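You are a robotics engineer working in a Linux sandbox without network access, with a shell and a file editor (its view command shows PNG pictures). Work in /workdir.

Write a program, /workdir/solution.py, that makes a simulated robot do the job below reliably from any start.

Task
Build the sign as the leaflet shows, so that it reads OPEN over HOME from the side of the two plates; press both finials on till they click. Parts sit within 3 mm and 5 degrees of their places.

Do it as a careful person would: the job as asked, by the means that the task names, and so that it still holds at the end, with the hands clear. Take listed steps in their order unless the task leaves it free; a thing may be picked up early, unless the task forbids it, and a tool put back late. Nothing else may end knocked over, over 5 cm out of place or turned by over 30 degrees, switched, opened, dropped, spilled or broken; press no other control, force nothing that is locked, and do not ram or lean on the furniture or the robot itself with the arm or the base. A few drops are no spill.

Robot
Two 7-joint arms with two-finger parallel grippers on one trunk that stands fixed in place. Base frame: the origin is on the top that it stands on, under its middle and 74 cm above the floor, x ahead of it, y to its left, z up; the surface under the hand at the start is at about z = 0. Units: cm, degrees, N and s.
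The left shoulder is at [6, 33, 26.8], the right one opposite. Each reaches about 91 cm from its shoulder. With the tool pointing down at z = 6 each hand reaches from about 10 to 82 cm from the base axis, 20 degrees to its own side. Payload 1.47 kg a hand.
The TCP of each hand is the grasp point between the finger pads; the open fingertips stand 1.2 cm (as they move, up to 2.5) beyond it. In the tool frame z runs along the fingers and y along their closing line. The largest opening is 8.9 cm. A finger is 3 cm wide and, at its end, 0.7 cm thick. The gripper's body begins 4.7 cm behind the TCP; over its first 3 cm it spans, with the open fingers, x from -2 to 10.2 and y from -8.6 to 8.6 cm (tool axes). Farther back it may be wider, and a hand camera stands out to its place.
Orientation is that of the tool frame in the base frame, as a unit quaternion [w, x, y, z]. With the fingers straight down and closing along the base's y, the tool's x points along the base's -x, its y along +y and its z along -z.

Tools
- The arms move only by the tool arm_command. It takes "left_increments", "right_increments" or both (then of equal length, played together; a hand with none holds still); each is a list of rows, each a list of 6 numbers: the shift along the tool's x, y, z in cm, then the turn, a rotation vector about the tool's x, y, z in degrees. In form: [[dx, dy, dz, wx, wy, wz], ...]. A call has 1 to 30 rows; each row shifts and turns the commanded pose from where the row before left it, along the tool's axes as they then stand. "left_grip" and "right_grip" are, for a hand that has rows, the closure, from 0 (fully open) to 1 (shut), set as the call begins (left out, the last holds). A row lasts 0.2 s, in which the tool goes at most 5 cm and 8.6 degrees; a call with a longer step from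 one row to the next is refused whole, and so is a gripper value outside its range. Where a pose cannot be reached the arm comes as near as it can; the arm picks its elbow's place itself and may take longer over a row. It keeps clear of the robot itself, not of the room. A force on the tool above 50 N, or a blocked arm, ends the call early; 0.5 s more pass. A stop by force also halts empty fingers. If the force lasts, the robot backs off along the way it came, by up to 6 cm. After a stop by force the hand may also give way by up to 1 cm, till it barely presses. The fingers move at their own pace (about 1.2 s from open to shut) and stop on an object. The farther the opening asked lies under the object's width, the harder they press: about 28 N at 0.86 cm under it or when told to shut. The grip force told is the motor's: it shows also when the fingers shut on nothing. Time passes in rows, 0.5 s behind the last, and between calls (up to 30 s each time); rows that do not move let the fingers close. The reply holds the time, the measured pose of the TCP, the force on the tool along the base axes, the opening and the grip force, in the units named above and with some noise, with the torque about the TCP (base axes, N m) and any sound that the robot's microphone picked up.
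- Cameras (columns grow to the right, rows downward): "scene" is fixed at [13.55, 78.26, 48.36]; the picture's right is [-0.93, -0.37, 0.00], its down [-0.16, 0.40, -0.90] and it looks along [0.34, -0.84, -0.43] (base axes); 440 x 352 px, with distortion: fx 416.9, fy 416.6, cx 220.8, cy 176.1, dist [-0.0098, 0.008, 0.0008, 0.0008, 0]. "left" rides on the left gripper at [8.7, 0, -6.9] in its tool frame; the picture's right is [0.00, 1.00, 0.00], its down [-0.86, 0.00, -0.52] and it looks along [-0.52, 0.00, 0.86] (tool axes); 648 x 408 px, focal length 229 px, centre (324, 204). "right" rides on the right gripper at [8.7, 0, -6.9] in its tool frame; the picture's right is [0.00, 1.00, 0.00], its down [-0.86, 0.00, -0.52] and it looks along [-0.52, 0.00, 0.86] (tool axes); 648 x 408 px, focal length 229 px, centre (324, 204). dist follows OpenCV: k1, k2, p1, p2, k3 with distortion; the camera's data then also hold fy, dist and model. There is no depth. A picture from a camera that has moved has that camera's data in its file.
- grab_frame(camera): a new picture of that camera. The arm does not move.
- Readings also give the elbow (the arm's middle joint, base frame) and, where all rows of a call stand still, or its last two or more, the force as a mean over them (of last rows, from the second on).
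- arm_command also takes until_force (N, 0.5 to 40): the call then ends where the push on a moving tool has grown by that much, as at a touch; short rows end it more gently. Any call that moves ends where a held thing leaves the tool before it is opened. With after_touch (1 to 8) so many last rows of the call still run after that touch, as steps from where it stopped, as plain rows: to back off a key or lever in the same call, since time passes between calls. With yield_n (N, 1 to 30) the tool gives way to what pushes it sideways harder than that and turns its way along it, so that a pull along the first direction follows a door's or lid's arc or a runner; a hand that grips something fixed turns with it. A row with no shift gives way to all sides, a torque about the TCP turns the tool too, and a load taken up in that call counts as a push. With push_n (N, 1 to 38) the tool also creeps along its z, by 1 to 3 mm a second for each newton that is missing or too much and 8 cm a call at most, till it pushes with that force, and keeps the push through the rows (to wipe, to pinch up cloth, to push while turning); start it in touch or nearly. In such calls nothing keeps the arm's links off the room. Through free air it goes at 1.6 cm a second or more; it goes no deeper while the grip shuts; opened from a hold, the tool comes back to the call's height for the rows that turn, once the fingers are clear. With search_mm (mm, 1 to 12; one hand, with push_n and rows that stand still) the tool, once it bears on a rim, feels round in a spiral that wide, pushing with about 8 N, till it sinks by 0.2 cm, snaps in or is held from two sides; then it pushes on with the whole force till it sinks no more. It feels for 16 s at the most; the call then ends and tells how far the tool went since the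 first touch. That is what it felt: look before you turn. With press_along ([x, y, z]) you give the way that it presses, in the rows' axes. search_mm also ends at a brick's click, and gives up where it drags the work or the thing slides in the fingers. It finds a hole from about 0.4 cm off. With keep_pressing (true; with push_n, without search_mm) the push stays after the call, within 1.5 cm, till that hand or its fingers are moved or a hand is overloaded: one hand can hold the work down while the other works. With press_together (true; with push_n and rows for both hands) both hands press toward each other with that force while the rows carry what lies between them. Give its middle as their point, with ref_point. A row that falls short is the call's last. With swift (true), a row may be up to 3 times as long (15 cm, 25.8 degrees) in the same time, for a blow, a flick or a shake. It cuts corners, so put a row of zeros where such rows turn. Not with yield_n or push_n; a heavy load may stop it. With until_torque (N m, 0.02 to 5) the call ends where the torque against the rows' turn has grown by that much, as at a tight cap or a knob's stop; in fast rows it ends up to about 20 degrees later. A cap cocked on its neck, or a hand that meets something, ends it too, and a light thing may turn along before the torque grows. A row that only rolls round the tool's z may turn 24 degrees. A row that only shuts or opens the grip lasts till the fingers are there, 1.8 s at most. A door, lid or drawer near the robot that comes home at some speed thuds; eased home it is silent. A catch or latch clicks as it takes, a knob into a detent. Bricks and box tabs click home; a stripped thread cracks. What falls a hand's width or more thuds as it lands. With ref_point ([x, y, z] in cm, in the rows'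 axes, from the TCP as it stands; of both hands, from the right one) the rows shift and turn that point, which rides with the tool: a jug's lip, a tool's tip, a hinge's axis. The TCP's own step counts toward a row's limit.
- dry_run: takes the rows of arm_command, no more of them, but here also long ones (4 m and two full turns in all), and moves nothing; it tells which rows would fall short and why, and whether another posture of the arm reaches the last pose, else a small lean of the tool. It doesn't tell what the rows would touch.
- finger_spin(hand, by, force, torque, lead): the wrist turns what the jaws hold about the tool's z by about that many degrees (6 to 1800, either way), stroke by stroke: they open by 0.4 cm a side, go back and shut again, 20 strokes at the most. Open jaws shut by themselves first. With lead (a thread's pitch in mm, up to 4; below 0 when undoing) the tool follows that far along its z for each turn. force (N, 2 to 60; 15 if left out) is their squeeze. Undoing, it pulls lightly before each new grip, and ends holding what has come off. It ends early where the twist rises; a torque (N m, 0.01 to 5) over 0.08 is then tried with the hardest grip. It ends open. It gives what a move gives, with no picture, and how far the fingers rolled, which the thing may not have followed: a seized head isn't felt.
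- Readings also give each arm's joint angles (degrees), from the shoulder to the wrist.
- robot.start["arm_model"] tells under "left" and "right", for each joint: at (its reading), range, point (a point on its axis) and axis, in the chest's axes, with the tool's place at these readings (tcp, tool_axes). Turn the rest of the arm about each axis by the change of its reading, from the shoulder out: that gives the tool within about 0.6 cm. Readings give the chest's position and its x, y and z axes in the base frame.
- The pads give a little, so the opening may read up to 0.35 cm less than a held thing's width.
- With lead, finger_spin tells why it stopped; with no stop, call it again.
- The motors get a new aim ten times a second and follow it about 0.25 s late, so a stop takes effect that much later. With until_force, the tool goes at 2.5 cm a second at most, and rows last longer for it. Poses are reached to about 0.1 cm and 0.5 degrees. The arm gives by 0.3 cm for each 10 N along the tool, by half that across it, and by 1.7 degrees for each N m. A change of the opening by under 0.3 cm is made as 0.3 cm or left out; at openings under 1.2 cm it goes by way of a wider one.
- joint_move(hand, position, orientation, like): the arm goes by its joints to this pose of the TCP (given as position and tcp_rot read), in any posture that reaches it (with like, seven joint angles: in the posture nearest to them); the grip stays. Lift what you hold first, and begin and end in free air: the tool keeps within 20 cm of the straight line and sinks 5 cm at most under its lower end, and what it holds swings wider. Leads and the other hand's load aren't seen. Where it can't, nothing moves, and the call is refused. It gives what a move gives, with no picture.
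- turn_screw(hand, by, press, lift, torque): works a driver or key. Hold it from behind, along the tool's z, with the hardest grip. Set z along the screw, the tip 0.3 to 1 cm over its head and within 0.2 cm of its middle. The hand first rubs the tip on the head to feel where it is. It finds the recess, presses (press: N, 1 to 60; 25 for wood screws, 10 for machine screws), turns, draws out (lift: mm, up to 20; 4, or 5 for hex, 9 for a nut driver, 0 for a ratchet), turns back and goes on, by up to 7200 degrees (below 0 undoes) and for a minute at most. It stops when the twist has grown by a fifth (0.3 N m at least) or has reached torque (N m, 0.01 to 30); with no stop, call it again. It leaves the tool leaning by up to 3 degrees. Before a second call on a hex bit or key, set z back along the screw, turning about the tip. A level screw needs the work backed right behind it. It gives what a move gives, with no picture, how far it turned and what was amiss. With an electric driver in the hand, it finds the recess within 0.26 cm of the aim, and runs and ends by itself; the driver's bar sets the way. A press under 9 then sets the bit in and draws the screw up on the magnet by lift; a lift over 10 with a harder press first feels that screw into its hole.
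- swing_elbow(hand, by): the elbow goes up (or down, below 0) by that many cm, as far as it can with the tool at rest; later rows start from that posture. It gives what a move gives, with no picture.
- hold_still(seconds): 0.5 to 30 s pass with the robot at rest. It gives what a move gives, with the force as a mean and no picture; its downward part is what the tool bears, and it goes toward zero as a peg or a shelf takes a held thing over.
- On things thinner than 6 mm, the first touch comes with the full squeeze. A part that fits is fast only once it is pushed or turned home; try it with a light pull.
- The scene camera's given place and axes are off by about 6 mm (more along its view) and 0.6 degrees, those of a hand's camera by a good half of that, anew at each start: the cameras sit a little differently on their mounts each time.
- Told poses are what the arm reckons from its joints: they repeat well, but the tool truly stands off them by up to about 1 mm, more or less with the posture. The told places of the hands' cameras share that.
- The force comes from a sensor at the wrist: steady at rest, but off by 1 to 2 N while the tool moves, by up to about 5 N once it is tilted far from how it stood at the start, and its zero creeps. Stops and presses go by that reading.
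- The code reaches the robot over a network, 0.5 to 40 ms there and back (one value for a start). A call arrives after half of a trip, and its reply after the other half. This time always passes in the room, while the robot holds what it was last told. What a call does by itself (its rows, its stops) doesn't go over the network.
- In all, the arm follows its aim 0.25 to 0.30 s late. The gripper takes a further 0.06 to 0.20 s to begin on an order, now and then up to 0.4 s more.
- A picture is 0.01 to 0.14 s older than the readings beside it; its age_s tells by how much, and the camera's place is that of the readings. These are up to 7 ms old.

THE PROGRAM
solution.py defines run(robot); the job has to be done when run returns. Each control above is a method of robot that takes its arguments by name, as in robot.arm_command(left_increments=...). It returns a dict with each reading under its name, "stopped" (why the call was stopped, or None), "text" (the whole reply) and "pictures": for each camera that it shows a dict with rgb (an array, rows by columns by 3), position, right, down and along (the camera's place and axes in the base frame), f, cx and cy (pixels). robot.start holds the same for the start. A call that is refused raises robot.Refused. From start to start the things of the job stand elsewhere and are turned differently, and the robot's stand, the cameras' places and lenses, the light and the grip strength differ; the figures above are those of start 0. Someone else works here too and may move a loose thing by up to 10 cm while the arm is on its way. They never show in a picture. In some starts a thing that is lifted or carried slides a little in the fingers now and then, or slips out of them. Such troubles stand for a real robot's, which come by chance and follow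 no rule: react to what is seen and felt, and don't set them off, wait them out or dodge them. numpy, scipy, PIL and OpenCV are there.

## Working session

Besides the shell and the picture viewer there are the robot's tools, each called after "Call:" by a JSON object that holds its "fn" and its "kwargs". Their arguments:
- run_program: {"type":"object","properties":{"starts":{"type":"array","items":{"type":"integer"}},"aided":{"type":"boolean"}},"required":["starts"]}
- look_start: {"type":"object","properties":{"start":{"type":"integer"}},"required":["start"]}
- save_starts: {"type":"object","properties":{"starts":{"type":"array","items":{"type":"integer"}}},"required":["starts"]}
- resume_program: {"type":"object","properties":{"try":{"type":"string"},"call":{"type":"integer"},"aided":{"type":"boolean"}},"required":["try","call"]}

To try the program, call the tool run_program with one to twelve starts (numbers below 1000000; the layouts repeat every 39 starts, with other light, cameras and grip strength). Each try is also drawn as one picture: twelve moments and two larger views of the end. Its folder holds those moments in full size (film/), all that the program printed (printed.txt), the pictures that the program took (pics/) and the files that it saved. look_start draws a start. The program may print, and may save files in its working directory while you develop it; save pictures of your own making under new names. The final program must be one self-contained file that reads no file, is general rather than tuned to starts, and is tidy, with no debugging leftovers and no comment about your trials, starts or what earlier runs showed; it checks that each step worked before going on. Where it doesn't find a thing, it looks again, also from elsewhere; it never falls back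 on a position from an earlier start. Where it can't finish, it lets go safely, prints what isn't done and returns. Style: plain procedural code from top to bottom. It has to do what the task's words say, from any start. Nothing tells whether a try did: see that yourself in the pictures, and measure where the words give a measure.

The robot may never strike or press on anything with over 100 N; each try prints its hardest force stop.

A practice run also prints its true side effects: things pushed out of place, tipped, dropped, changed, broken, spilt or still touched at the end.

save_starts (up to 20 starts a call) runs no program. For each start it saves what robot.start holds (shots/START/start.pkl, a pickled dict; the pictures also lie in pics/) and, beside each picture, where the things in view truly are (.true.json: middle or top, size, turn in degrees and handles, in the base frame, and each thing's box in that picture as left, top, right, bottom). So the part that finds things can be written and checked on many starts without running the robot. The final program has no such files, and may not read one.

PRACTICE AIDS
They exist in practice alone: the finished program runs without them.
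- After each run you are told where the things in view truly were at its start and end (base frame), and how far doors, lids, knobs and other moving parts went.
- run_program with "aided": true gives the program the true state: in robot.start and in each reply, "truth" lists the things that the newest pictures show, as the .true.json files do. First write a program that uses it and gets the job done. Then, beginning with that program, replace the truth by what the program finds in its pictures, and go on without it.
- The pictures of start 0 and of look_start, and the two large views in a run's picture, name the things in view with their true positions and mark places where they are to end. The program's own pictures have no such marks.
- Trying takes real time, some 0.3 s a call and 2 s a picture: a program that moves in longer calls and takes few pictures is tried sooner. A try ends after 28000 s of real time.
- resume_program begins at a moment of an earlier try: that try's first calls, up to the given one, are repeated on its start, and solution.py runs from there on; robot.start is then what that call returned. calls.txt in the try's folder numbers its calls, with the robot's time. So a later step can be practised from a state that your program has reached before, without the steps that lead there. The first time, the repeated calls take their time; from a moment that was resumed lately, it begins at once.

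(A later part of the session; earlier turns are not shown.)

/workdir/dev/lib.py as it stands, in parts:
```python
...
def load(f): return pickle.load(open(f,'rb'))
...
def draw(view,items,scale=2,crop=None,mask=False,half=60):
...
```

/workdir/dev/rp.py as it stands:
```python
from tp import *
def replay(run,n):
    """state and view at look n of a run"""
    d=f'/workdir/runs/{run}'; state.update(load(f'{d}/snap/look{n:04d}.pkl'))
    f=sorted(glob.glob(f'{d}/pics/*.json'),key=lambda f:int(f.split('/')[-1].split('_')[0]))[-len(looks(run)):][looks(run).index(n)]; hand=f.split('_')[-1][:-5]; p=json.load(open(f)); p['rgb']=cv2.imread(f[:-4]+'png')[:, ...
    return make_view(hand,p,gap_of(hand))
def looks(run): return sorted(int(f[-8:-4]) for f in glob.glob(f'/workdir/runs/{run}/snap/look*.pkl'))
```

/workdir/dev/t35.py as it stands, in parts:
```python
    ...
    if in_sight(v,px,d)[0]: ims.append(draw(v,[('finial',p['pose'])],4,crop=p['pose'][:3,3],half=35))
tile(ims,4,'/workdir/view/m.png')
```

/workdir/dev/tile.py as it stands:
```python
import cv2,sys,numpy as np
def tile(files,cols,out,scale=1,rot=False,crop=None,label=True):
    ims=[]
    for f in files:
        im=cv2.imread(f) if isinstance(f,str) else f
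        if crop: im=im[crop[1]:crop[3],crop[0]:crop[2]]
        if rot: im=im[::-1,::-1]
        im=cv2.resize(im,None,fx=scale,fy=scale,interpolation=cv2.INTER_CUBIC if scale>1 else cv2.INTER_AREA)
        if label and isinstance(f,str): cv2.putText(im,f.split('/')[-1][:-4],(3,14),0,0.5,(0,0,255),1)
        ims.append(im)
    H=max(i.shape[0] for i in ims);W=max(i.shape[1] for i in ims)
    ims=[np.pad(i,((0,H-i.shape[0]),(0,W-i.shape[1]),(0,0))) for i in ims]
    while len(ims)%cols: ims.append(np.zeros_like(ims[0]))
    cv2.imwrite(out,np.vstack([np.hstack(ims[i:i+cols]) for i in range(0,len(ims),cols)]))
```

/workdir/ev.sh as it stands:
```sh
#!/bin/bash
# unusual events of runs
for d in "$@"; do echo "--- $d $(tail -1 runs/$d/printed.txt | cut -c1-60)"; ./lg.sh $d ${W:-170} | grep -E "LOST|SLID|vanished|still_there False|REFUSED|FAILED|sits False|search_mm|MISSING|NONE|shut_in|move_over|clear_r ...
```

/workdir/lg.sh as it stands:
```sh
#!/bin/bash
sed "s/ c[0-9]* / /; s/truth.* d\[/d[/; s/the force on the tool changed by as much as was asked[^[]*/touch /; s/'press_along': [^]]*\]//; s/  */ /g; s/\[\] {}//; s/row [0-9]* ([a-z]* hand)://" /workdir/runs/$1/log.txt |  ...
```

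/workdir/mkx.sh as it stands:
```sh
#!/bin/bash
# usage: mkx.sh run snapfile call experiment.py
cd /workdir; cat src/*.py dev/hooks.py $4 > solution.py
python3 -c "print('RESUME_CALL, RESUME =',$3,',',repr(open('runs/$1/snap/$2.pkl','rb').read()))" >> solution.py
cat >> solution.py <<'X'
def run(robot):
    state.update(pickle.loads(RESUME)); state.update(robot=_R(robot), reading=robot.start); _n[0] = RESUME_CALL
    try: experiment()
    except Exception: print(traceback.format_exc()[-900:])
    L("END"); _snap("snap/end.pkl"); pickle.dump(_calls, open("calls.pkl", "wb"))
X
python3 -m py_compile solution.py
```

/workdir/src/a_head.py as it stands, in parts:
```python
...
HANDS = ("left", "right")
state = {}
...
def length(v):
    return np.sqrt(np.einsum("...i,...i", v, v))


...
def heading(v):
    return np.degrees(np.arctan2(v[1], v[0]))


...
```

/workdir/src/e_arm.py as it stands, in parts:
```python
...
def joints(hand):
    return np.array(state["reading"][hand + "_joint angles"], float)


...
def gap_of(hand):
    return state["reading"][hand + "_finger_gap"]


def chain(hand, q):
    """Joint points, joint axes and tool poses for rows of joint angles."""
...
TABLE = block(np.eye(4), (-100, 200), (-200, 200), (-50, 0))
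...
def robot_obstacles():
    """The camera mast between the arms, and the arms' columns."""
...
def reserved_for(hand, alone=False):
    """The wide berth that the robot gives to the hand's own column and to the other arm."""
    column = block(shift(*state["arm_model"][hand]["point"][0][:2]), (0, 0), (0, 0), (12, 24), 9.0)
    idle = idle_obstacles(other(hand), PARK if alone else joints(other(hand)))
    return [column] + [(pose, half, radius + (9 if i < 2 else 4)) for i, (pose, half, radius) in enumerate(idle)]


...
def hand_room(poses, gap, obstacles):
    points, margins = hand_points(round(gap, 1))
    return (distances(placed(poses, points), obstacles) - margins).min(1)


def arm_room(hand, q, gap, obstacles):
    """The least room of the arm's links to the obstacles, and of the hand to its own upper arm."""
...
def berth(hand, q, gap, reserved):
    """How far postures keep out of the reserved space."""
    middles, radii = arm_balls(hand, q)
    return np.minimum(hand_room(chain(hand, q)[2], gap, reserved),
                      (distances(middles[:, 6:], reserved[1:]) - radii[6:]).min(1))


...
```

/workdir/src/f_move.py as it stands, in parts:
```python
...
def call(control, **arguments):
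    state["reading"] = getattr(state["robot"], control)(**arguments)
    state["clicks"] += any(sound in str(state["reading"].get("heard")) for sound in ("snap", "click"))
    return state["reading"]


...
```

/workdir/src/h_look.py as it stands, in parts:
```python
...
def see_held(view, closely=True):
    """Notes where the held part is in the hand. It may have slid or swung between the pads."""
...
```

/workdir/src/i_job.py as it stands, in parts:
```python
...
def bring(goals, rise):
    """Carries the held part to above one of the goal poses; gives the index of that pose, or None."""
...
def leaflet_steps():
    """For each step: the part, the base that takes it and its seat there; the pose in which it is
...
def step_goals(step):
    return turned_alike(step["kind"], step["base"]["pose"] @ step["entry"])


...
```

View /workdir/runs/020_start55/film.png

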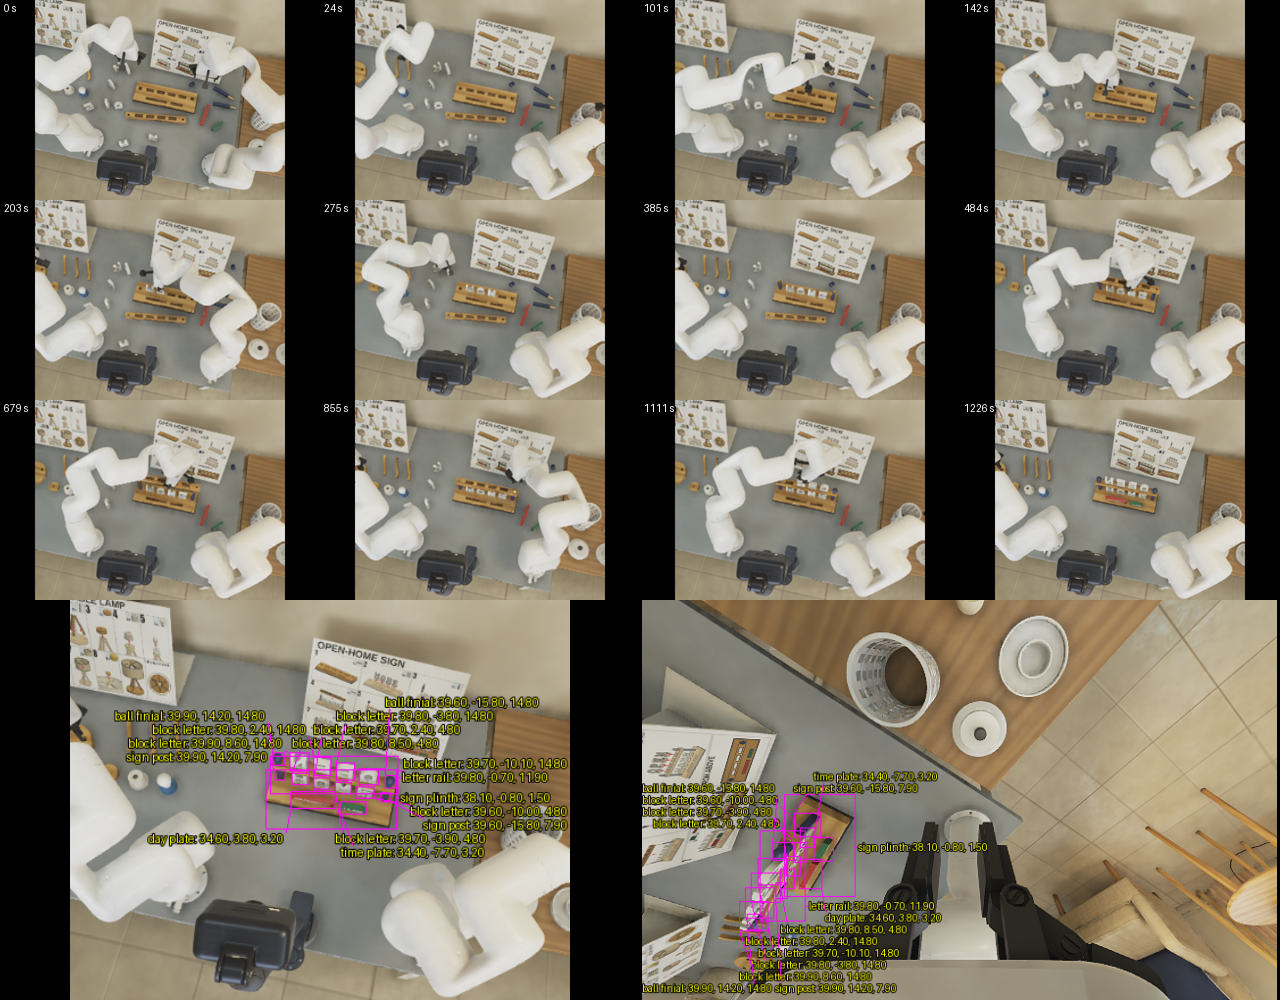

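```bash
cd /workdir; for s in 54 57 58 59; do echo "-- $s"; ./lg.sh 020_start$s 160 | sed -n '/STEP 7/,$p' | head -14 | grep -v still_there; done; X="SEARCH|search_mm" W=150 ./ev.sh 020_start55 020_start56
```

```text
-- 54
179 t349 === STEP 7 rail
179 t349 plan_carry rail right cost 0.4 grip [ 0.17 -0. 3.16][178.5 0. -23.5] out [0. 0. 8.]
191 t376 see_held 0.92 moved [ 0. 0. -0.01][ 0.1 -0.2 0.1] d[ 0.06 -0.08 -0.01] yaw -94.0 tilt 0
191 t376 take rail True
194 t380 see_held 0.91 moved [ 0.01 -0. -0.01][0. 0. 0.] d[ 0.1 -0.01 0.01] yaw -89.0 tilt 0
194 t380 see_sign nan of 0 NONE
194 t380 feel_in None
196 t383 find_sign False
199 t388 see_held 0.90 moved [ 0. 0. -0.][ 0. -0. -0.] d[ 0.1 -0.08 -0.02] yaw -94.0 tilt 0
201 t389 arm_command r {'until_force': 3} stop:  touch [17.56, -9.51, 3.14] F [-0.5, 0.2, 0.2] gap 3.4 [] {'stopped in row 6 (right hand)': "the force on the to
203 t394 put_down True
-- 57
253 t471 === STEP 7 rail
253 t471 plan_carry rail right cost 1.6 grip [0.17 0. 3.16][178.5 0. -23.5] out [0. 0. 8.]
265 t496 see_held 0.89 moved [-0.06 -0. 0.02][ 0. -0.2 0.1] d[ 0.06 0.11 -0.01] yaw 95.0 tilt 0
265 t496 take rail True
268 t500 see_held 0.85 moved [-0.01 0. 0.01][-0. 0. 0.] d[ 0.04 0.09 -0.01] yaw 90.0 tilt 0
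268 t500 see_sign nan of 0 NONE
268 t500 feel_in None
270 t504 find_sign False
272 t508 see_held 0.88 moved [ 0. 0. -0.01][-0. -0. -0.] d[0.05 0.08 0.02] yaw 95.0 tilt 0
274 t509 arm_command r {'until_force': 3} stop:  touch [16.9, -15.76, 3.16] F [0.2, 0.5, 0.6] gap 3.38 [] {'stopped in row 6 (right hand)': "the force on the to
276 t514 put_down True
-- 58
253 t480 === STEP 7 rail
253 t480 plan_carry rail right cost 3.2 grip [0.39 0. 3.29][-173.9 -0. 46.6] out [0. 0. 8.]
264 t500 see_held 0.91 moved [-0.03 0. 0.02][ 0. -0.2 0.1] d[ 0.04 -0.07 0. ] yaw 84.0 tilt 0
264 t500 take rail True
267 t503 see_held 0.90 moved [-0. -0. 0.][ 0. -0. 0.] d[ 0.03 -0.09 0.03] yaw 87.0 tilt 0
267 t503 see_sign nan of 0 NONE
267 t503 feel_in None
269 t506 find_sign False
272 t511 see_held 0.88 moved [ 0. -0. -0.][0. 0. 0.] d[ 0.13 -0.06 0.01] yaw 84.0 tilt 0
274 t512 arm_command r {'until_force': 3} stop:  touch [20.91, -27.28, 3.26] F [-1.1, 0.0, 0.3] gap 3.4 [] {'stopped in row 6 (right hand)': "the force on the t
276 t516 put_down True
-- 59
176 t351 === STEP 7 rail
176 t351 plan_carry rail right cost 4.1 grip [-6.59 0. 3.29][ 0. 150. -0.] out [0. 0. 8.]
187 t372 see_held 0.84 moved [-0. 0.02 0.05][-0.1 -0.1 -0. ] d[0.15 0.06 0.02] yaw -73.0 tilt 0
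187 t372 take rail True
190 t375 see_held 0.87 moved [-0.01 0.01 0. ][-0. -0. 0.] d[ 0.06 0.02 -0.01] yaw -88.0 tilt 0
190 t375 see_sign -0.01 of 87 NONE
190 t375 feel_in None
192 t379 find_sign False
195 t383 see_held 0.83 moved [0.01 0. 0. ][-0. 0. 0.] d[0.12 0.03 0.07] yaw -73.0 tilt 0
197 t384 arm_command r {'until_force': 3} stop:  touch [21.63, -38.1, 3.29] F [0.7, -1.1, 1.7] gap 3.4 [] {'stopped in row 6 (right hand)': "the force on the to
199 t389 put_down True
--- 020_start55 The sign is built.
198 t393 still_there False rail 0.14 [25.19 2.07 -0. ] d[-5.99 3.63 0. ] yaw -84.0 tilt 0
229 t459 feel_in False
257 t518 give_up_load None
277 t563 feel_in False
305 t622 give_up_load None
318 t644 see_sign 0.28 of 290 NONE
318 t644 feel_in None
320 t648 find_sign False
326 t657 give_up_load None
346 t702 feel_in False
374 t762 give_up_load None
394 t806 feel_in False
443 t888 press finial None
456 t909 REFUSED joint_move it found no way there; nothing moved
461 t913 travel FAILED right [ -10. -35.5 -15.4 160.2 -123.2 -41.4 69.5] -> [ 63.88 36.35 -0.03 71.33 -20.4 87.17 -52. ]
462 t913 REFUSED joint_move it found no way there; nothing moved
466 t916 travel FAILED right [ -13. -37.3 -10.7 155. -126.7 -45.9 77.9] -> [ 49.75 58.07 0.4 32.48 8.82 112.73 22.22]
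473 t926 give_up_load None
485 t941 REFUSED joint_move it found no way there; nothing moved
491 t945 travel FAILED right [ 17.2 -16.4 31.7 136.9 -136.1 -18.8 107.3] -> [ 69.99 27.39 0.25 91.08 -40.95 74.9 -63.45]
492 t945 REFUSED joint_move it found no way there; nothing moved
496 t947 travel FAILED right [ 8.3 -20.5 38. 133.4 -134.7 -26. 107.6] -> [ 94.09 30.32 -30.51 92.37 -26.76 68.54 -71.48]
503 t958 give_up_load None
515 t972 REFUSED joint_move it found no way there; nothing moved
520 t976 travel FAILED right [ 30.4 -14.8 8.5 141.9 -115.7 -39.1 83.3] -> [ 68.84 48.08 -0.32 55.79 -30.39 101.98 -50.45]
521 t976 REFUSED joint_move it found no way there; nothing moved
545 t1011 press finial None
--- 020_start56 The sign is built.
136 t315 still_there False post 0.19 [ 49.81 -18.16 0.9 ] d[1.25 5.36 0. ] yaw 89.0 tilt 90
269 t549 move_over finial True
301 t606 press finial None
415 t782 REFUSED joint_move it found no way there; nothing moved
419 t785 travel FAILED right [104.8 -24.9 -5.5 140.8 164.3 -54.2 52.7] -> [ 62.54 10.29 0.55 126.82 -32.07 51.86 -4.02]
420 t785 REFUSED joint_move it found no way there; nothing moved
425 t789 travel FAILED right [100.5 -26.4 -2.8 131.9 167.4 -63.8 47.3] -> [ 92.64 11.71 -30.44 127.44 -25.08 49.21 -9.03]
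426 t789 REFUSED joint_move it found no way there; nothing moved
429 t789 travel FAILED right [100.5 -26.4 -2.8 131.9 167.4 -63.8 47.3] -> [ -1.25 9.93 0.01 126.69 -0.44 58.51 -0.78]
430 t789 REFUSED joint_move it found no way there; nothing moved
433 t789 travel FAILED right [100.5 -26.4 -2.8 131.9 167.4 -63.8 47.3] -> [ 61.99 0.53 -0.01 138.67 0.56 55.93 1.78]
452 t842 give_up_load None
```

```bash
cd /workdir/dev; export OMP_NUM_THREADS=1 OPENBLAS_NUM_THREADS=1; cat > t36.py <<'E'
from rp import *
ims=[]
for a in sys.argv[1:]:
    R,n=a.split(':'); n=int(n)
    v=replay(R,n); items=[(p['kind'],p['pose']) for p in state['parts'] if p['pose'] is not None]
    if state.get('load'): items.append((state['load']['kind'],v['tool']@state['load']['pose']))
    im=draw(v,items,1).copy(); cv2.putText(im,a,(5,20),0,.6,(0,0,255),2); ims.append(im)
tile(ims,2,'/workdir/view/m.png')
E
cd ..; ./lg.sh 020_start55 170 | sed -n '/STEP 7/,/STEP 8/p' | grep -E "plan_carry|see_sign|above|aim|search" | head -24;  cd dev; python3 t36.py 020_start54:194 020_start58:267 020_start59:190 019_start48:189
```

```text
190 t374 plan_carry rail left cost 0.4 grip [0. 0. 2.84][ -0. -180. 0.] out [0. 0. 8.]
208 t408 plan_carry rail left cost 0.4 grip [-0.17 0. 3.16][ 0. 165. -0.] out [0. 0. 8.]
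222 t436 see_sign 0.96 of 92 [ 0.04 0.09 -0.05][-0. 0. 0.2]
222 t436 aim miss [-0.01 0.01 6.12] [-0.16 0.15 0.15]
224 t438 see_sign 0.95 of 90 [ 0. -0.01 0. ][0. 0. 0.]
224 t438 aim miss [-0.12 0. 4.86] [0.01 0.16 0.05]
226 t440 see_sign 0.96 of 90 [ 0. 0.01 -0. ][-0. -0. -0.]
226 t440 aim miss [-0.03 0. 3.98] [-0.16 0.15 0.17]
228 t442 above [ 0.04 -0.01 3.51]
229 t442 arm_command l {'push_n': 8, 'search_mm': 3, } stop: None [40.11, -1.28, 17.54] F [0.4, 0.0, 7.6] gap 3.4 [] {'the left tool went since the first touch': [0.26, -
229 t459 above [ 0.35 -0.08 3.53]
232 t462 see_sign 0.96 of 92 [-0. 0.01 -0. ][-0. 0. 0.]
232 t462 aim miss [ 0.03 -0.08 6.08] [ 0.15 -0.06 0.13]
234 t463 see_sign 0.94 of 93 [-0. 0.01 -0. ][-0. 0. 0.]
234 t463 aim miss [0.01 0.01 4.87] [ 0.15 -0.06 0.12]
236 t464 see_sign 0.96 of 92 [ 0. -0.01 0. ][0. 0. 0.]
236 t464 aim miss [-0.01 -0.01 3.99] [ 0.15 -0.06 0.12]
238 t467 above [ 0.04 -0.06 3.53]
239 t467 arm_command l {'push_n': 8, 'search_mm': 3, } stop: None [39.88, -1.53, 17.56] F [0.2, 0.0, 7.3] gap 3.4 [] {'the left tool went since the first touch': [0.03, -
239 t484 above [ 0.09 -0.33 3.58]
242 t486 see_sign 0.96 of 82 [ 0. -0.01 0. ][0. 0. 0.]
242 t486 aim miss [ 0.07 -0.06 6.14] [ 0.08 -0.1 0.09]
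244 t487 see_sign 0.96 of 90 [-0. 0. -0.][-0. 0. 0.]
244 t487 aim miss [-0.01 -0.02 4.86] [ 0.08 -0.1 0.07]
```

View /workdir/view/m.png

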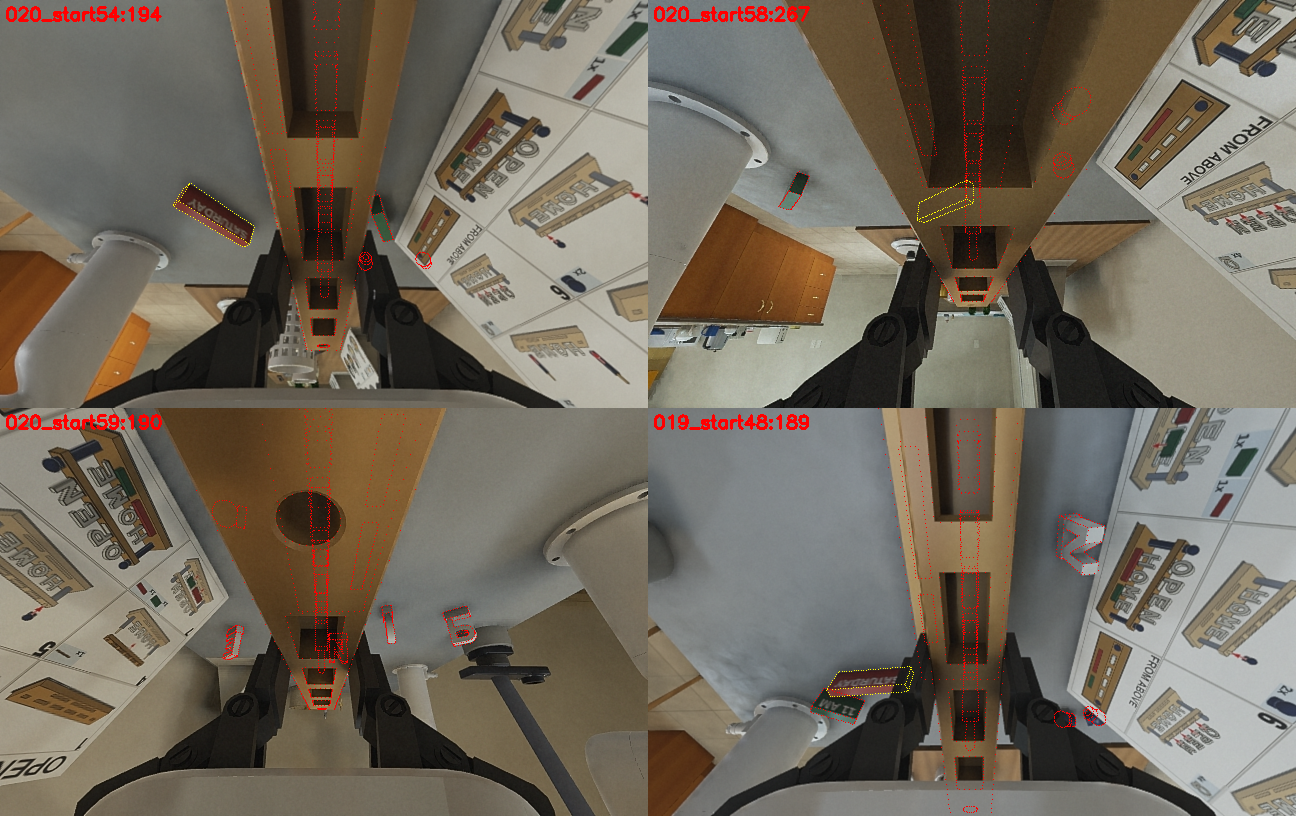

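```bash
cd /workdir; ./lg.sh 020_start55 170 | sed -n '/STEP 7/,/STEP 8/p' | grep -E "plan_carry|see_held|feel_in|sits" | sed 's/moved.*\] d/ d/' | awk 'NR%2==0 || /plan|feel|sits/' | cut -c1-110 | head -40; cd dev; cat > t37.py <<'E'
from rp import *
for n in (186,222,247,300,388,400,410):
    n=min(k for k in looks('020_start55') if k>=n); state.update(load(f'/workdir/runs/020_start55/snap/look{n:04d}.pkl')); P=state['parts'][0]['pose']; print(n,P[:3,3],round(heading(P[:3,0]),2), [p['pose'][:2,3] for p in state['seated'] if p['kind']=='post'],state['bias'])
for R,a,b in (('020_start56',405,420),('020_start55',446,462)):
  C=load(f'/workdir/runs/{R}/calls.pkl'); ref=[int(l.split()[0]) for l in open(f'/workdir/runs/{R}/log.txt') if 'REFUSED' in l]; n=0
  for k,arg,r,_ in C:
    n+=1
    while n in ref: n+=1
    if a<=n<=b and k!='grab_frame': h=arg.get('hand') or ('left' if 'left_increments' in arg else 'right'); print(n,k[:5],h[0],np.round(arg.get('like',[])),np.round(r[h+'_joint angles']),np.round(r[h+'_position']),r['clock'])
E
python3 t37.py
```

```text
190 t374 plan_carry rail left cost 0.4 grip [0. 0. 2.84][ -0. -180. 0.] out [0. 0. 8.]
208 t408 plan_carry rail left cost 0.4 grip [-0.17 0. 3.16][ 0. 165. -0.] out [0. 0. 8.]
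222 t436 see_held 0.88  d[-0.11 -0.06 0.12] yaw -90.0 tilt 0
226 t440 see_held 0.89  d[-0.09 -0.04 0.12] yaw -90.0 tilt 0
229 t459 feel_in False
232 t462 see_held 0.87  d[-0.17 -0.07 0.12] yaw -90.0 tilt 0
236 t464 see_held 0.88  d[-0.13 -0.04 0.11] yaw -90.0 tilt 0
239 t484 feel_in False
242 t486 see_held 0.87  d[-0.1 0.01 0.06] yaw -90.0 tilt 0
246 t489 see_held 0.86  d[-0.1 -0.05 0.05] yaw -90.0 tilt 0
249 t508 feel_in False
253 t513 see_held 0.88  d[-0.07 0.02 0.08] yaw -84.0 tilt 0
257 t518 plan_carry rail left cost 0.4 grip [-0.17 0. 3.16][ 0. 165. -0.] out [0. 0. 8.]
267 t537 see_held 0.87  d[-0.16 -0.01 0.09] yaw -84.0 tilt 0
272 t542 see_held 0.84  d[-0.15 -0.04 0.05] yaw -90.0 tilt 0
277 t563 feel_in False
282 t566 see_held 0.87  d[-0.09 -0.08 0.15] yaw -91.0 tilt 0
287 t587 feel_in False
292 t591 see_held 0.89  d[-0.19 -0.1 0.08] yaw -90.0 tilt 0
297 t612 feel_in False
305 t622 plan_carry rail left cost 0.4 grip [-0.17 0. 3.16][ -0. 165. 0.] out [0. 0. 8.]
318 t644 see_held 0.75  d[-0.14 -0.11 0.16] yaw -90.0 tilt 0
318 t644 feel_in None
322 t651 see_held 0.75  d[-0.1 -0.01 0.08] yaw -84.0 tilt 0
326 t657 plan_carry rail left cost 0.4 grip [-0.17 0. 3.16][ -0. 165. 0.] out [0. 0. 8.]
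336 t675 see_held 0.84  d[-0.1 -0.08 0.1 ] yaw -84.0 tilt 0
341 t682 see_held 0.85  d[-0.16 -0.11 0.04] yaw -90.0 tilt 0
346 t702 feel_in False
351 t706 see_held 0.79  d[-0.15 -0.06 0.11] yaw -90.0 tilt 0
356 t727 feel_in False
361 t730 see_held 0.74  d[-0.13 -0.14 0.12] yaw -90.0 tilt 0
366 t751 feel_in False
374 t762 plan_carry rail left cost 0.4 grip [-0.17 0. 3.16][ 0. 165. -0.] out [0. 0. 8.]
387 t783 see_held 0.88  d[-0.16 -0.02 0.07] yaw -90.0 tilt 0
391 t786 see_held 0.87  d[-0.13 -0.04 0.14] yaw -90.0 tilt 0
394 t806 feel_in False
397 t808 see_held 0.88  d[-0.1 -0.04 0.08] yaw -91.0 tilt 0
401 t811 see_held 0.88  d[-0.09 -0.05 0.05] yaw -91.0 tilt 0
404 t830 feel_in True
407 t833 sits True rail 0.87 [ 0.08 -0.06 -0.02][ 1.2 -0.1 -0.1] d[0. 0.09 0. ] yaw -91.0 tilt 0
190 [38.136 -0.978  0.   ] -90.6 [array([39.893, 14.004])] {'left': array([ 0.101, -0.02 , -0.003]), 'right': array([-0.032, -0.167, -0.084])}
222 [38.126 -0.999  0.   ] -90.64 [array([39.893, 13.982]), array([ 39.56 , -16.016])] {'left': array([ 0.092, -0.016, -0.003]), 'right': array([-0.032, -0.167, -0.084])}
253 [38.225 -1.042  0.   ] -90.46 [array([39.945, 13.945]), array([ 39.704, -16.054])] {'left': array([ 0.107, -0.027, -0.015]), 'right': array([-0.032, -0.167, -0.084])}
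301 [38.232 -1.042  0.   ] -90.5 [array([39.962, 13.944]), array([ 39.701, -16.055])] {'left': array([ 0.091, -0.052, -0.028]), 'right': array([-0.032, -0.167, -0.084])}
389 [38.229 -1.042  0.   ] -90.49 [array([39.956, 13.944]), array([ 39.702, -16.055])] {'left': array([ 0.081,  0.002, -0.055]), 'right': array([-0.032, -0.167, -0.084])}
401 [38.236 -1.042  0.   ] -90.46 [array([39.956, 13.945]), array([ 39.715, -16.054])] {'left': array([ 0.073, -0.025, -0.035]), 'right': array([-0.032, -0.167, -0.084])}
414 [38.196 -0.774  0.   ] -90.51 [array([39.931, 14.211]), array([ 39.662, -15.788])] {'left': array([ 0.066, -0.031, -0.015]), 'right': array([ 0.007, -0.135, -0.016])}
405 joint r [105. -17.  -5. 151. 160. -37.  61.] [106. -18.  -5. 152. 159. -37.  62.] [ 8. -9. 13.] 770.1
407 arm_c r [] [104. -11.  -2. 155. 156. -28.  68.] [ 8. -9.  9.] 771.7
409 arm_c r [] [101.  -5.   4. 157. 147. -21.  80.] [ 8. -8.  5.] 773.8
411 arm_c r [] [101.  -5.   4. 157. 147. -21.  80.] [ 8. -8.  5.] 775.4
412 arm_c r [] [104. -17.  -4. 151. 160. -37.  60.] [ 8. -8. 13.] 777.1
414 joint r [105. -23.  -6. 145. 163. -49.  55.] [105. -23.  -5. 145. 163. -49.  55.] [ 8. -8. 19.] 781.6
418 joint r [105. -25.  -6. 141. 164. -54.  53.] [105. -25.  -6. 141. 164. -54.  53.] [ 8. -8. 22.] 784.8
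446 joint r [-15.  33.   1. 136. -28. -49.   6.] [-16.  33.   1. 136. -28. -49.   6.] [ 64. -37.  11.] 895.4
448 arm_c r [] [-14.  41.   1. 133. -25. -54.   2.] [ 64. -37.   6.] 896.9
450 arm_c r [] [-15.  48.   0. 130. -25. -58.   1.] [ 64. -37.   3.] 899.0
452 arm_c r [] [-15.  48.   0. 130. -25. -58.   1.] [ 64. -37.   3.] 900.5
453 arm_c r [] [-17.  33.   1. 136. -29. -49.   6.] [ 64. -37.  11.] 902.2
455 joint r [-24. -18. -11. 173. -60. -42.  22.] [-25. -18. -10. 173. -60. -42.  23.] [ 44. -36.  22.] 909.2
457 joint r [  4. -14. -19. 154. -95. -33.  46.] [  3. -14. -18. 154. -95. -33.  46.] [ 45. -22.  22.] 911.3
459 joint r [  -7.  -36.  -18.  160. -125.  -40.   71.] [ -10.  -36.  -15.  160. -123.  -41.   70.] [ 35. -25.  25.] 913.1
```

```bash
cd /workdir; sed -n '456,462p' runs/020_start55/calls.txt | cut -c1-250; grep -c search_mm runs/020_start5[56]/log.txt; for r in 55 56; do ./lg.sh 020_start$r 400 | sed -n '/STEP 8/,$p' | grep -E "STEP|plan_carry|above|search_mm|until_force': (22|30|40)" | awk '/STEP/{printf "\n%s ", $6} /plan_carry/{printf "%s ", $5} /search_mm/{printf " S "} /until_force/{match($0,/F \[[^]]*\]/); printf " P%s%s", substr($0,RSTART,RLENGTH), ($0 ~ /snap/ ? "snap" : "")} /above/{ $1="";$2="";$3=""; printf "%s", $0}' | sed 's/  */ /g' | cut -c1-250; echo; done; python3 - <<'E'
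import pickle
s=pickle.load(open('/workdir/shots/0/start.pkl','rb')); print(s['arm_model']['right']['range'])
E
```

```text
456 911.3 s joint_move
457 913.1 s joint_move
458 915.9 s joint_move
459 919.1 s joint_move
460 920.3 s joint_move
461 920.3 s grab_frame
462 921.5 s arm_command
runs/020_start55/log.txt:15
runs/020_start56/log.txt:5

finial right right [-0. 0.02 0.2 ] [-0. 0.02 0.2 ] PF [-0.7, -1.1, 16.7] PF [-1.1, -1.4, 25.7]snap
finial right right right [ 0.04 -0.01 0.22] [ 0.04 -0.01 0.22] PF [-0.9, -0.9, 10.7] PF [-0.9, -1.4, 20.2]snap
O right [ 0.07 0.05 -0.05] [ 0.07 0.05 -0.05]
P left [ 0.04 -0.04 0.03] [ 0.04 -0.04 0.03]
E left [ 0.04 -0.01 0.1 ] [ 0.04 -0.01 0.1 ]
N left [ 0.07 -0.04 -0.04] [ 0.07 -0.04 -0.04]
day left [0.03 0.02 0.27] S [-0.11 0.06 -0.33]
time right [ 0.03 -0.02 0.33] S [-0.19 -0.04 -0.19]


finial none right [ 0.05 -0.02 0.19] [ 0.05 -0.02 0.19] PF [0.1, -0.9, 12.0]snap
finial left right right [0.07 0.01 0.15] [0.07 0.01 0.15] PF [1.2, -1.8, 19.5] PF [-0.1, -0.8, 25.9]snap
O left [ 0.06 -0.01 -0. ] [ 0.06 -0.01 -0. ]
P left [ 0.03 -0.06 -0.03] [ 0.03 -0.06 -0.03]
E left [ 0.01 -0.02 0.02] [ 0.01 -0.02 0.02]
N left [ 0.03 0.03 -0.05] [ 0.03 0.03 -0.05]
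day right right [0. 0.07 0.44] S [-0.19 -0.1 -0.14]
time right [-0.05 0.05 0.34] S [-0.18 -0.08 -0.26]

[[-175.0, 175.0], [-116.0, 118.0], [-175.0, 175.0], [-3.0, 181.0], [-175.0, 175.0], [-95.0, 178.0], [-175.0, 175.0]]
```

```bash
cd /workdir/dev; export OMP_NUM_THREADS=1 OPENBLAS_NUM_THREADS=1; cat > t38.py <<'E'
from rp import *
import lib
R,n=sys.argv[1],int(sys.argv[2]); v=replay(R,n)
C=load(f'/workdir/runs/{R}/calls.pkl'); ref=[int(l.split()[0]) for l in open(f'/workdir/runs/{R}/log.txt') if 'REFUSED' in l]; k=0; D={}
for c in C:
    k+=1
    while k in ref: k+=1
    D[k]=c
class Rb:
    class Refused(Exception): pass
    n=n
    def joint_move(s,hand,position,orientation,like):
        s.n+=1; a=joints(hand); q=np.linspace(a,like,15); P=chain(hand,q)[2][:,:3,3]
        print(s.n,'REF' if s.n in ref else 'ok ',a.round(),'->',np.round(like),P[-1].round(),'dev',length(P-np.linspace(P[0],P[-1],15)).max().round(),'sink',(min(P[0,2],P[-1,2])-P[:,2].min()).round(1),'berth',berth(hand,q,gap_of(hand),reserved_for(hand)).min().round(1),'own',arm_room(hand,q,gap_of(hand),[TABLE]).min().round(1),'rob',hand_room(chain(hand,q)[2],gap_of(hand),robot_obstacles()).min().round(1))
        if s.n in ref: raise s.Refused
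        if D[s.n][0]!='joint_move': raise SystemExit
        return D[s.n][2]
state['robot']=Rb(); see_held(v); step=leaflet_steps()[int(sys.argv[3])-1]
bring(step_goals(step),step['depth']+2.5)
E
python3 t38.py 020_start55 454 9;  python3 t38.py 020_start55 484 9; python3 t38.py 020_start56 413 14; python3 t38.py 019_start48 209 8
```

```text
455 ok  [-17.  33.   1. 136. -29. -49.   6.] -> [-24. -18. -11. 173. -60. -42.  22.] [ 44. -35.  22.] dev 3.0 sink 0.0 berth 22.5 own 5.8 rob 29.5
456 REF [-25. -18. -10. 173. -60. -42.  23.] -> [ 20.  -2.  -5. 136. -40.  20. -13.] [ 56. -20.  19.] dev 4.0 sink 0.2 berth 22.5 own 5.9 rob 29.5
457 ok  [-25. -18. -10. 173. -60. -42.  23.] -> [  4. -14. -19. 154. -95. -33.  46.] [ 45. -22.  22.] dev 1.0 sink 0.0 berth 22.5 own 5.9 rob 29.5
458 REF [  3. -14. -18. 154. -95. -33.  46.] -> [ 34.   0.  -9. 127. -58.  25.  -1.] [ 59. -11.  25.] dev 5.0 sink 0.0 berth 22.5 own 15.8 rob 29.5
459 ok  [  3. -14. -18. 154. -95. -33.  46.] -> [  -7.  -36.  -18.  160. -125.  -40.   71.] [ 35. -25.  25.] dev 1.0 sink 0.0 berth 8.5 own 10.5 rob 12.8
460 REF [ -10.  -36.  -15.  160. -123.  -41.   70.] -> [ 27.   0.  -8. 116. -72.  23.   9.] [ 66. -15.  36.] dev 7.0 sink 0.0 berth 8.5 own 10.6 rob 12.8
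461 REF [ -10.  -36.  -15.  160. -123.  -41.   70.] -> [ 29.   2.  -5. 114. -72.  20.  17.] [65. -9. 36.] dev 7.0 sink 0.0 berth 8.5 own 10.6 rob 12.8
462 REF [ -10.  -36.  -15.  160. -123.  -41.   70.] -> [ 20.  -5.  -8. 122. -57.  27.  44.] [ 64. -25.  35.] dev 8.0 sink 0.0 berth 8.5 own 10.6 rob 12.8
463 REF [ -10.  -36.  -15.  160. -123.  -41.   70.] -> [ 12.  -5. -10. 122. -51.  31.  69.] [ 63. -36.  32.] dev 8.0 sink 0.0 berth 8.5 own 10.6 rob 12.8
464 REF [ -10.  -36.  -15.  160. -123.  -41.   70.] -> [ 20. -16.  -9. 134. -58.  25.  44.] [ 58. -25.  33.] dev 7.0 sink 0.0 berth 8.5 own 10.6 rob 12.8
465 ok  [ -10.  -36.  -15.  160. -123.  -41.   70.] -> [ -13.  -37.  -11.  155. -127.  -46.   78.] [ 35. -25.  28.] dev 0.0 sink 0.0 berth 8.5 own 10.6 rob 12.8
466 REF [ -13.  -37.  -11.  155. -127.  -46.   78.] -> [ 19.  -6.  -6. 119. -59.  25.  48.] [ 65. -23.  39.] dev 8.0 sink 0.0 berth 10.0 own 11.5 rob 14.3
414 ok  [104. -17.  -4. 151. 160. -37.  60.] -> [105. -23.  -6. 145. 163. -49.  55.] [ 8. -8. 19.] dev 0.0 sink 0.0 berth 4.5 own 9.8 rob 2.9
415 REF [105. -23.  -5. 145. 163. -49.  55.] -> [ 84.  -8.  -2. 135.  67.   4.  24.] [20. 20. 29.] dev 8.0 sink 0.0 berth 1.3 own 9.8 rob 5.5
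416 REF [105. -23.  -5. 145. 163. -49.  55.] -> [ 84. -21.  -1. 142.  69.  10.  22.] [15. 17. 33.] dev 9.0 sink 0.0 berth 1.8 own 9.8 rob 5.5
417 REF [105. -23.  -5. 145. 163. -49.  55.] -> [ 84. -17.  -2. 145.  67.   3.  26.] [18. 15. 28.] dev 8.0 sink 0.0 berth 3.5 own 9.8 rob 5.5
418 ok  [105. -23.  -5. 145. 163. -49.  55.] -> [105. -25.  -6. 141. 164. -54.  53.] [ 8. -8. 22.] dev 0.0 sink 0.0 berth 4.6 own 9.5 rob 5.5
419 REF [105. -25.  -6. 141. 164. -54.  53.] -> [ 84. -18.  -2. 143.  67.   0.  25.] [19. 16. 31.] dev 8.0 sink 0.0 berth 4.2 own 9.5 rob 5.9
420 REF [105. -25.  -6. 141. 164. -54.  53.] -> [ 99.  -8. -18. 133.  69.  -0.  21.] [22. 20. 31.] dev 8.0 sink 0.0 berth 3.3 own 9.5 rob 5.9
421 ok  [105. -25.  -6. 141. 164. -54.  53.] -> [105. -26.  -6. 137. 165. -59.  51.] [ 8. -8. 25.] dev 0.0 sink 0.0 berth 5.2 own 9.5 rob 5.9
422 REF [102. -26.  -4. 137. 166. -59.  50.] -> [ 98.  -9. -17. 131.  70.  -2.  20.] [23. 21. 33.] dev 8.0 sink 0.0 berth 5.1 own 9.9 rob 6.4
423 REF [102. -26.  -4. 137. 166. -59.  50.] -> [101. -19. -18. 141.  65.  -0.  26.] [19. 17. 33.] dev 9.0 sink 0.0 berth 4.2 own 9.9 rob 6.4
424 ok  [102. -26.  -4. 137. 166. -59.  50.] -> [103. -26.  -4. 132. 166. -64.  49.] [ 8. -8. 28.] dev 0.0 sink 0.0 berth 6.0 own 9.9 rob 6.4
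425 REF [100. -26.  -3. 132. 167. -64.  47.] -> [ 97.  -9. -17. 129.  71.  -5.  19.] [25. 21. 36.] dev 8.0 sink 0.0 berth 7.1 own 10.9 rob 6.8Traceback (most recent call last):
  File "/workdir/dev/t38.py", line 3, in <module>
    R,n=sys.argv[1],int(sys.argv[2]); v=replay(R,n)
                                        ~~~~~~^^^^^
  File "/workdir/dev/rp.py", line 4, in replay
    d=f'/workdir/runs/{run}'; state.update(load(f'{d}/snap/look{n:04d}.pkl'))
                                           ~~~~^^^^^^^^^^^^^^^^^^^^^^^^^^^^^
  File "/workdir/dev/lib.py", line 6, in load
    def load(f): return pickle.load(open(f,'rb'))
                                    ~~~~^^^^^^^^
FileNotFoundError: [Errno 2] No such file or directory: '/workdir/runs/020_start55/snap/look0484.pkl'
Traceback (most recent call last):
  File "/workdir/dev/t38.py", line 18, in <module>
    state['robot']=Rb(); see_held(v); step=leaflet_steps()[int(sys.argv[3])-1]
                         ~~~~~~~~^^^
  File "/workdir/src/h_look.py", line 163, in see_held
    load["slid"] |= not near(pose, expected, 0.25, 2.5)
    ~~~~^^^^^^^^
KeyError: 'slid'
```

```bash
cd /workdir/dev; export OMP_NUM_THREADS=1 OPENBLAS_NUM_THREADS=1; cat > t39.py <<'E'
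from rp import *
tot=0
for f in sorted(glob.glob('/workdir/runs/0[12]*/calls.pkl')):
    C=load(f); last={}
    for k,a,r,_ in C:
        if k=='joint_move' and a['hand'] in last and 'like' in a:
            h=a['hand']; q0=last[h]; q1=np.array(r[h+'_joint angles']); tot+=1; t=r['clock']-clock
            if q0[5]*q1[5]<0 or abs(q1-a['like']).max()>12: print(f.split('/')[3],q0.round(),q1.round(),'OFF '+str(np.round(a['like'])) if abs(q1-a['like']).max()>12 else '',round(t,1))
        for h in HANDS:
            if h+'_joint angles' in r: last[h]=np.array(r[h+'_joint angles'])
        clock=r.get('clock',0)
print(tot)
E
python3 t39.py | sed 's/  */ /g; s/\. / /g' | tail -40
```

```text
012_start8 [ 68 -1 7 117 0 63 -135.] [ 61 -0 14 116 0 64 135.] OFF [ 75 -0 0 117 0 64 135.] 6.1
012_start8 [ 61 -0 14 116 0 64 135.] [ 59 -0 16 117 0 63 45.] OFF [ 75 -0 0 117 0 64 45.] 2.5
019_start41 [ -7 -2 1 114 0 68 -6.] [ 9 -2 16 113 0 68 -26.] OFF [ 25 -2 0 113 0 68 -25.] 18.6
019_start48 [ 72 -32 -2 146 69 4 -82.] [ 57 17 -43 153 30 -27 4.] 2.4
019_start48 [ 24 -31 -28 156 71 -8 -52.] [ 6 -13 30 124 46 65 -2.] 3.3
019_start51 [ 11 -10 -1 115 -0 75 -141.] [ 18 -7 -4 112 7 78 -17.] OFF [ 29 -19 2 128 -9 59 138.] 3.5
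020_start54 [ 34 8 0 101 0 70 -16.] [ 20 -1 -13 113 0 68 6.] OFF [ 6 -1 0 113 -0 68 6.] 17.0
020_start55 [ 55 -20 3 138 1 61 147.] [126 -46 -7 110 -68 76 101.] OFF [ 68 -48 12 115 -25 47 77.] 2.5
020_start55 [ 26 -17 1 135 0 63 -123.] [-17 -2 6 147 -19 -8 -7.] 3.4
020_start55 [ 32 -32 10 154 -132 -20 72.] [ 26 -20 39 151 -102 10 49.] 1.6
020_start56 [ 7 -4 -2 137 -0 47 132.] [ 27 2 19 104 -1 74 138.] OFF [ 46 2 0 104 -0 74 138.] 670.2
020_start56 [ -3 -35 -12 133 52 42 -31.] [ 40 -35 -21 147 102 -10 10.] 1.8
020_start56 [ 97 -22 5 152 166 -41 56.] [ 5 -44 -12 158 -74 -74 -53.] OFF [ 72 -85 -11 158 108 -3 128.] 5.5
020_start56 [ 5 -44 -12 158 -74 -74 -53.] [ 25 -50 7 151 -26 7 49.] 2.7
020_start58 [ 52 27 2 102 -1 50 -7.] [ 41 20 6 140 -19 -25 6.] 2.5
020_start58 [ 68 -15 -19 158 -24 -9 13.] [ 37 1 -42 119 -1 76 -69.] 3.4
020_start59 [ -7 -15 2 147 0 48 82.] [ 18 3 12 128 -1 49 -56.] OFF [ 30 3 -0 129 0 48 -56.] 3.6
1608
```

```bash
cd /workdir; cat > dev/x1.py <<'E'
def jm(q):
    pose=chain("right",q)[2][0]; x,y,z,w=Rotation.from_matrix(pose[:3,:3]).as_quat().tolist(); a=joints("right"); t=state["reading"]["clock"]
    try: call("joint_move",hand="right",position=pose[:3,3].tolist(),orientation=[w,x,y,z],like=list(map(float,q)))
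    except state["robot"].Refused as e: print("REF",a.round(),np.round(q),str(e)[:25]); return False
    print("ok ",a.round(),np.round(q),"" if abs(joints("right")-q).max()<6 else joints("right").round(),round(state["reading"]["clock"]-t,1)); return True
def experiment():
    A=joints("right"); B=np.array([12,-5,-10,122,-51,31,69.])
    for rnd in range(4):
        a=joints("right")
        for f in (1,.8,.6,.4,.2):
            if jm(a+f*(B-a)): break
        if abs(joints("right")-B).max()<6: break
    for q in ([0,-20,0,130,0,60,0],[0,-20,0,130,0,-45,0],[0,-20,0,130,0,60,0],[0,-20,0,130,-60,-45,20],[0,-20,0,130,-20,25,0],[0,-20,0,130,-20,80,0],[0,-20,0,130,-120,-45,70],[0,-20,0,130,-50,30,70],[0,-20,0,130,-120,45,70],[0,-20,0,130,0,60,0]): jm(np.array(q,float))
E
./mkx.sh 020_start55 look0454 459 dev/x1.py
```

```text
(no output)
```

Call:
{"fn": "resume_program", "kwargs": {"try": "020_start55", "call": 457}}

```text
start 55: the program ran to its end; ended at 937 s after 18 calls; force stops 0; side effects: sign knob1 is still touched; picture: runs/021_start55/film.png
truly, at the start (base frame, cm): sign plinth middle [38.1, -0.8, 1.5], turned -91.0 degrees; letter rail middle [25.0, 2.1, 1.1], turned -83.0 degrees; block letter middle [13.4, 0.9, 3.4], turned -91.0 degrees; block letter middle [27.2, 23.7, 3.4], turned -70.0 degrees; block letter middle [7.2, 15.3, 3.4], turned 115.0 degrees; block letter middle [22.9, 39.3, 3.4], turned 122.0 degrees; block letter middle [27.2, 30.3, 3.4], turned -155.0 degrees; block letter middle [38.8, 31.1, 3.4], turned 52.0 degrees; block letter middle [50.3, 24.5, 3.4], turned 35.0 degrees; block letter middle [49.8, 30.5, 3.4], turned -38.0 degrees; sign post middle [40.1, -34.5, 0.9], turned 90.0 degrees; sign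 post middle [47.5, -33.1, 0.9], turned 68.0 degrees; day plate middle [31.9, -24.3, 1.8], turned -10.0 degrees; time plate middle [27.0, -31.7, 1.8], turned 135.0 degrees; ball finial middle [49.1, -14.0, 1.3], turned -41.0 degrees; ball finial middle [65.3, -36.5, 1.3], turned 11.0 degrees
truly, at the end (base frame, cm): sign plinth middle [38.1, -0.8, 1.5], turned -91.0 degrees; letter rail middle [39.8, -0.8, 11.9], turned -91.0 degrees; block letter middle [39.8, 8.5, 4.8], turned 89.0 degrees; block letter middle [39.7, 2.4, 4.8], turned -91.0 degrees; block letter middle [39.7, -3.9, 4.8], turned -91.0 degrees; block letter middle [22.9, 39.3, 3.4], turned 122.0 degrees; block letter middle [27.2, 30.3, 3.4], turned -155.0 degrees; block letter middle [38.8, 31.1, 3.4], turned 52.0 degrees; block letter middle [39.6, -10.0, 4.8], turned -91.0 degrees; block letter middle [49.8, 30.5, 3.4], turned -38.0 degrees; sign post middle [39.9, 14.2, 7.9], turned -1.0 degrees; sign post middle [39.5, -15.8, 7.9], turned 90.0 degrees; day plate middle [31.9, -24.3, 1.8], turned -10.0 degrees; time plate middle [27.0, -31.7, 1.8], turned 135.0 degrees; ball finial middle [39.5, -15.7, 14.8], turned -62.0 degrees; ball finial middle [47.1, -33.0, 26.7], turned 1.0 degrees
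REF [ -10.  -36.  -15.  160. -124.  -41.   70.] [ 12.  -5. -10. 122. -51.  31.  69.] it found no way there; no
REF [ -10.  -36.  -15.  160. -124.  -41.   70.] [  8. -11. -11. 130. -66.  17.  69.] it found no way there; no
REF [ -10.  -36.  -15.  160. -124.  -41.   70.] [  3. -17. -12. 137. -80.   2.  69.] it found no way there; no
ok  [ -10.  -36.  -15.  160. -124.  -41.   70.] [ -1. -23. -13. 145. -94. -12.  69.]  1.3
REF [ -3. -23. -12. 144. -96. -13.  71.] [ 12.  -5. -10. 122. -51.  31.  69.] it found no way there; no
REF [ -3. -23. -12. 144. -96. -13.  71.] [  9.  -9. -10. 126. -60.  22.  69.] it found no way there; no
ok  [ -3. -23. -12. 144. -96. -13.  71.] [  6. -12. -11. 131. -69.  13.  70.]  1.3
ok  [  3. -12.  -8. 131. -69.  13.  70.] [ 12.  -5. -10. 122. -51.  31.  69.]  1.1
ok  [  7.  -5.  -5. 122. -50.  31.  69.] [  0. -20.   0. 130.   0.  60.   0.]  2.1
ok  [ -0. -20.   0. 130.  -0.  60.  -0.] [  0. -20.   0. 130.   0. -45.   0.]  3.6
ok  [ -1. -20.   1. 130.   0. -45.   0.] [  0. -20.   0. 130.   0.  60.   0.]  2.8
REF [  2. -20.  -2. 130.  -1.  60.   1.] [  0. -20.   0. 130. -60. -45.  20.] it found no way there; no
ok  [  2. -20.  -2. 130.  -1.  60.   1.] [  0. -20.   0. 130. -20.  25.   0.]  1.5
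ok  [ -2. -20.   2. 130. -19.  25.  -1.] [  0. -20.   0. 130. -20.  80.   0.]  1.8
REF [ -2. -20.   2. 130. -19.  80.  -0.] [   0.  -20.    0.  130. -120.  -45.   70.] it found no way there; no
ok  [ -2. -20.   2. 130. -19.  80.  -0.] [  0. -20.   0. 130. -50.  30.  70.]  2.2
ok  [ -1. -20.   0. 130. -50.  30.  70.] [   0.  -20.    0.  130. -120.   45.   70.]  2.1
ok  [  -2.  -20.    2.  130. -119.   45.   70.] [  0. -20.   0. 130.   0.  60.   0.]  3.9
```

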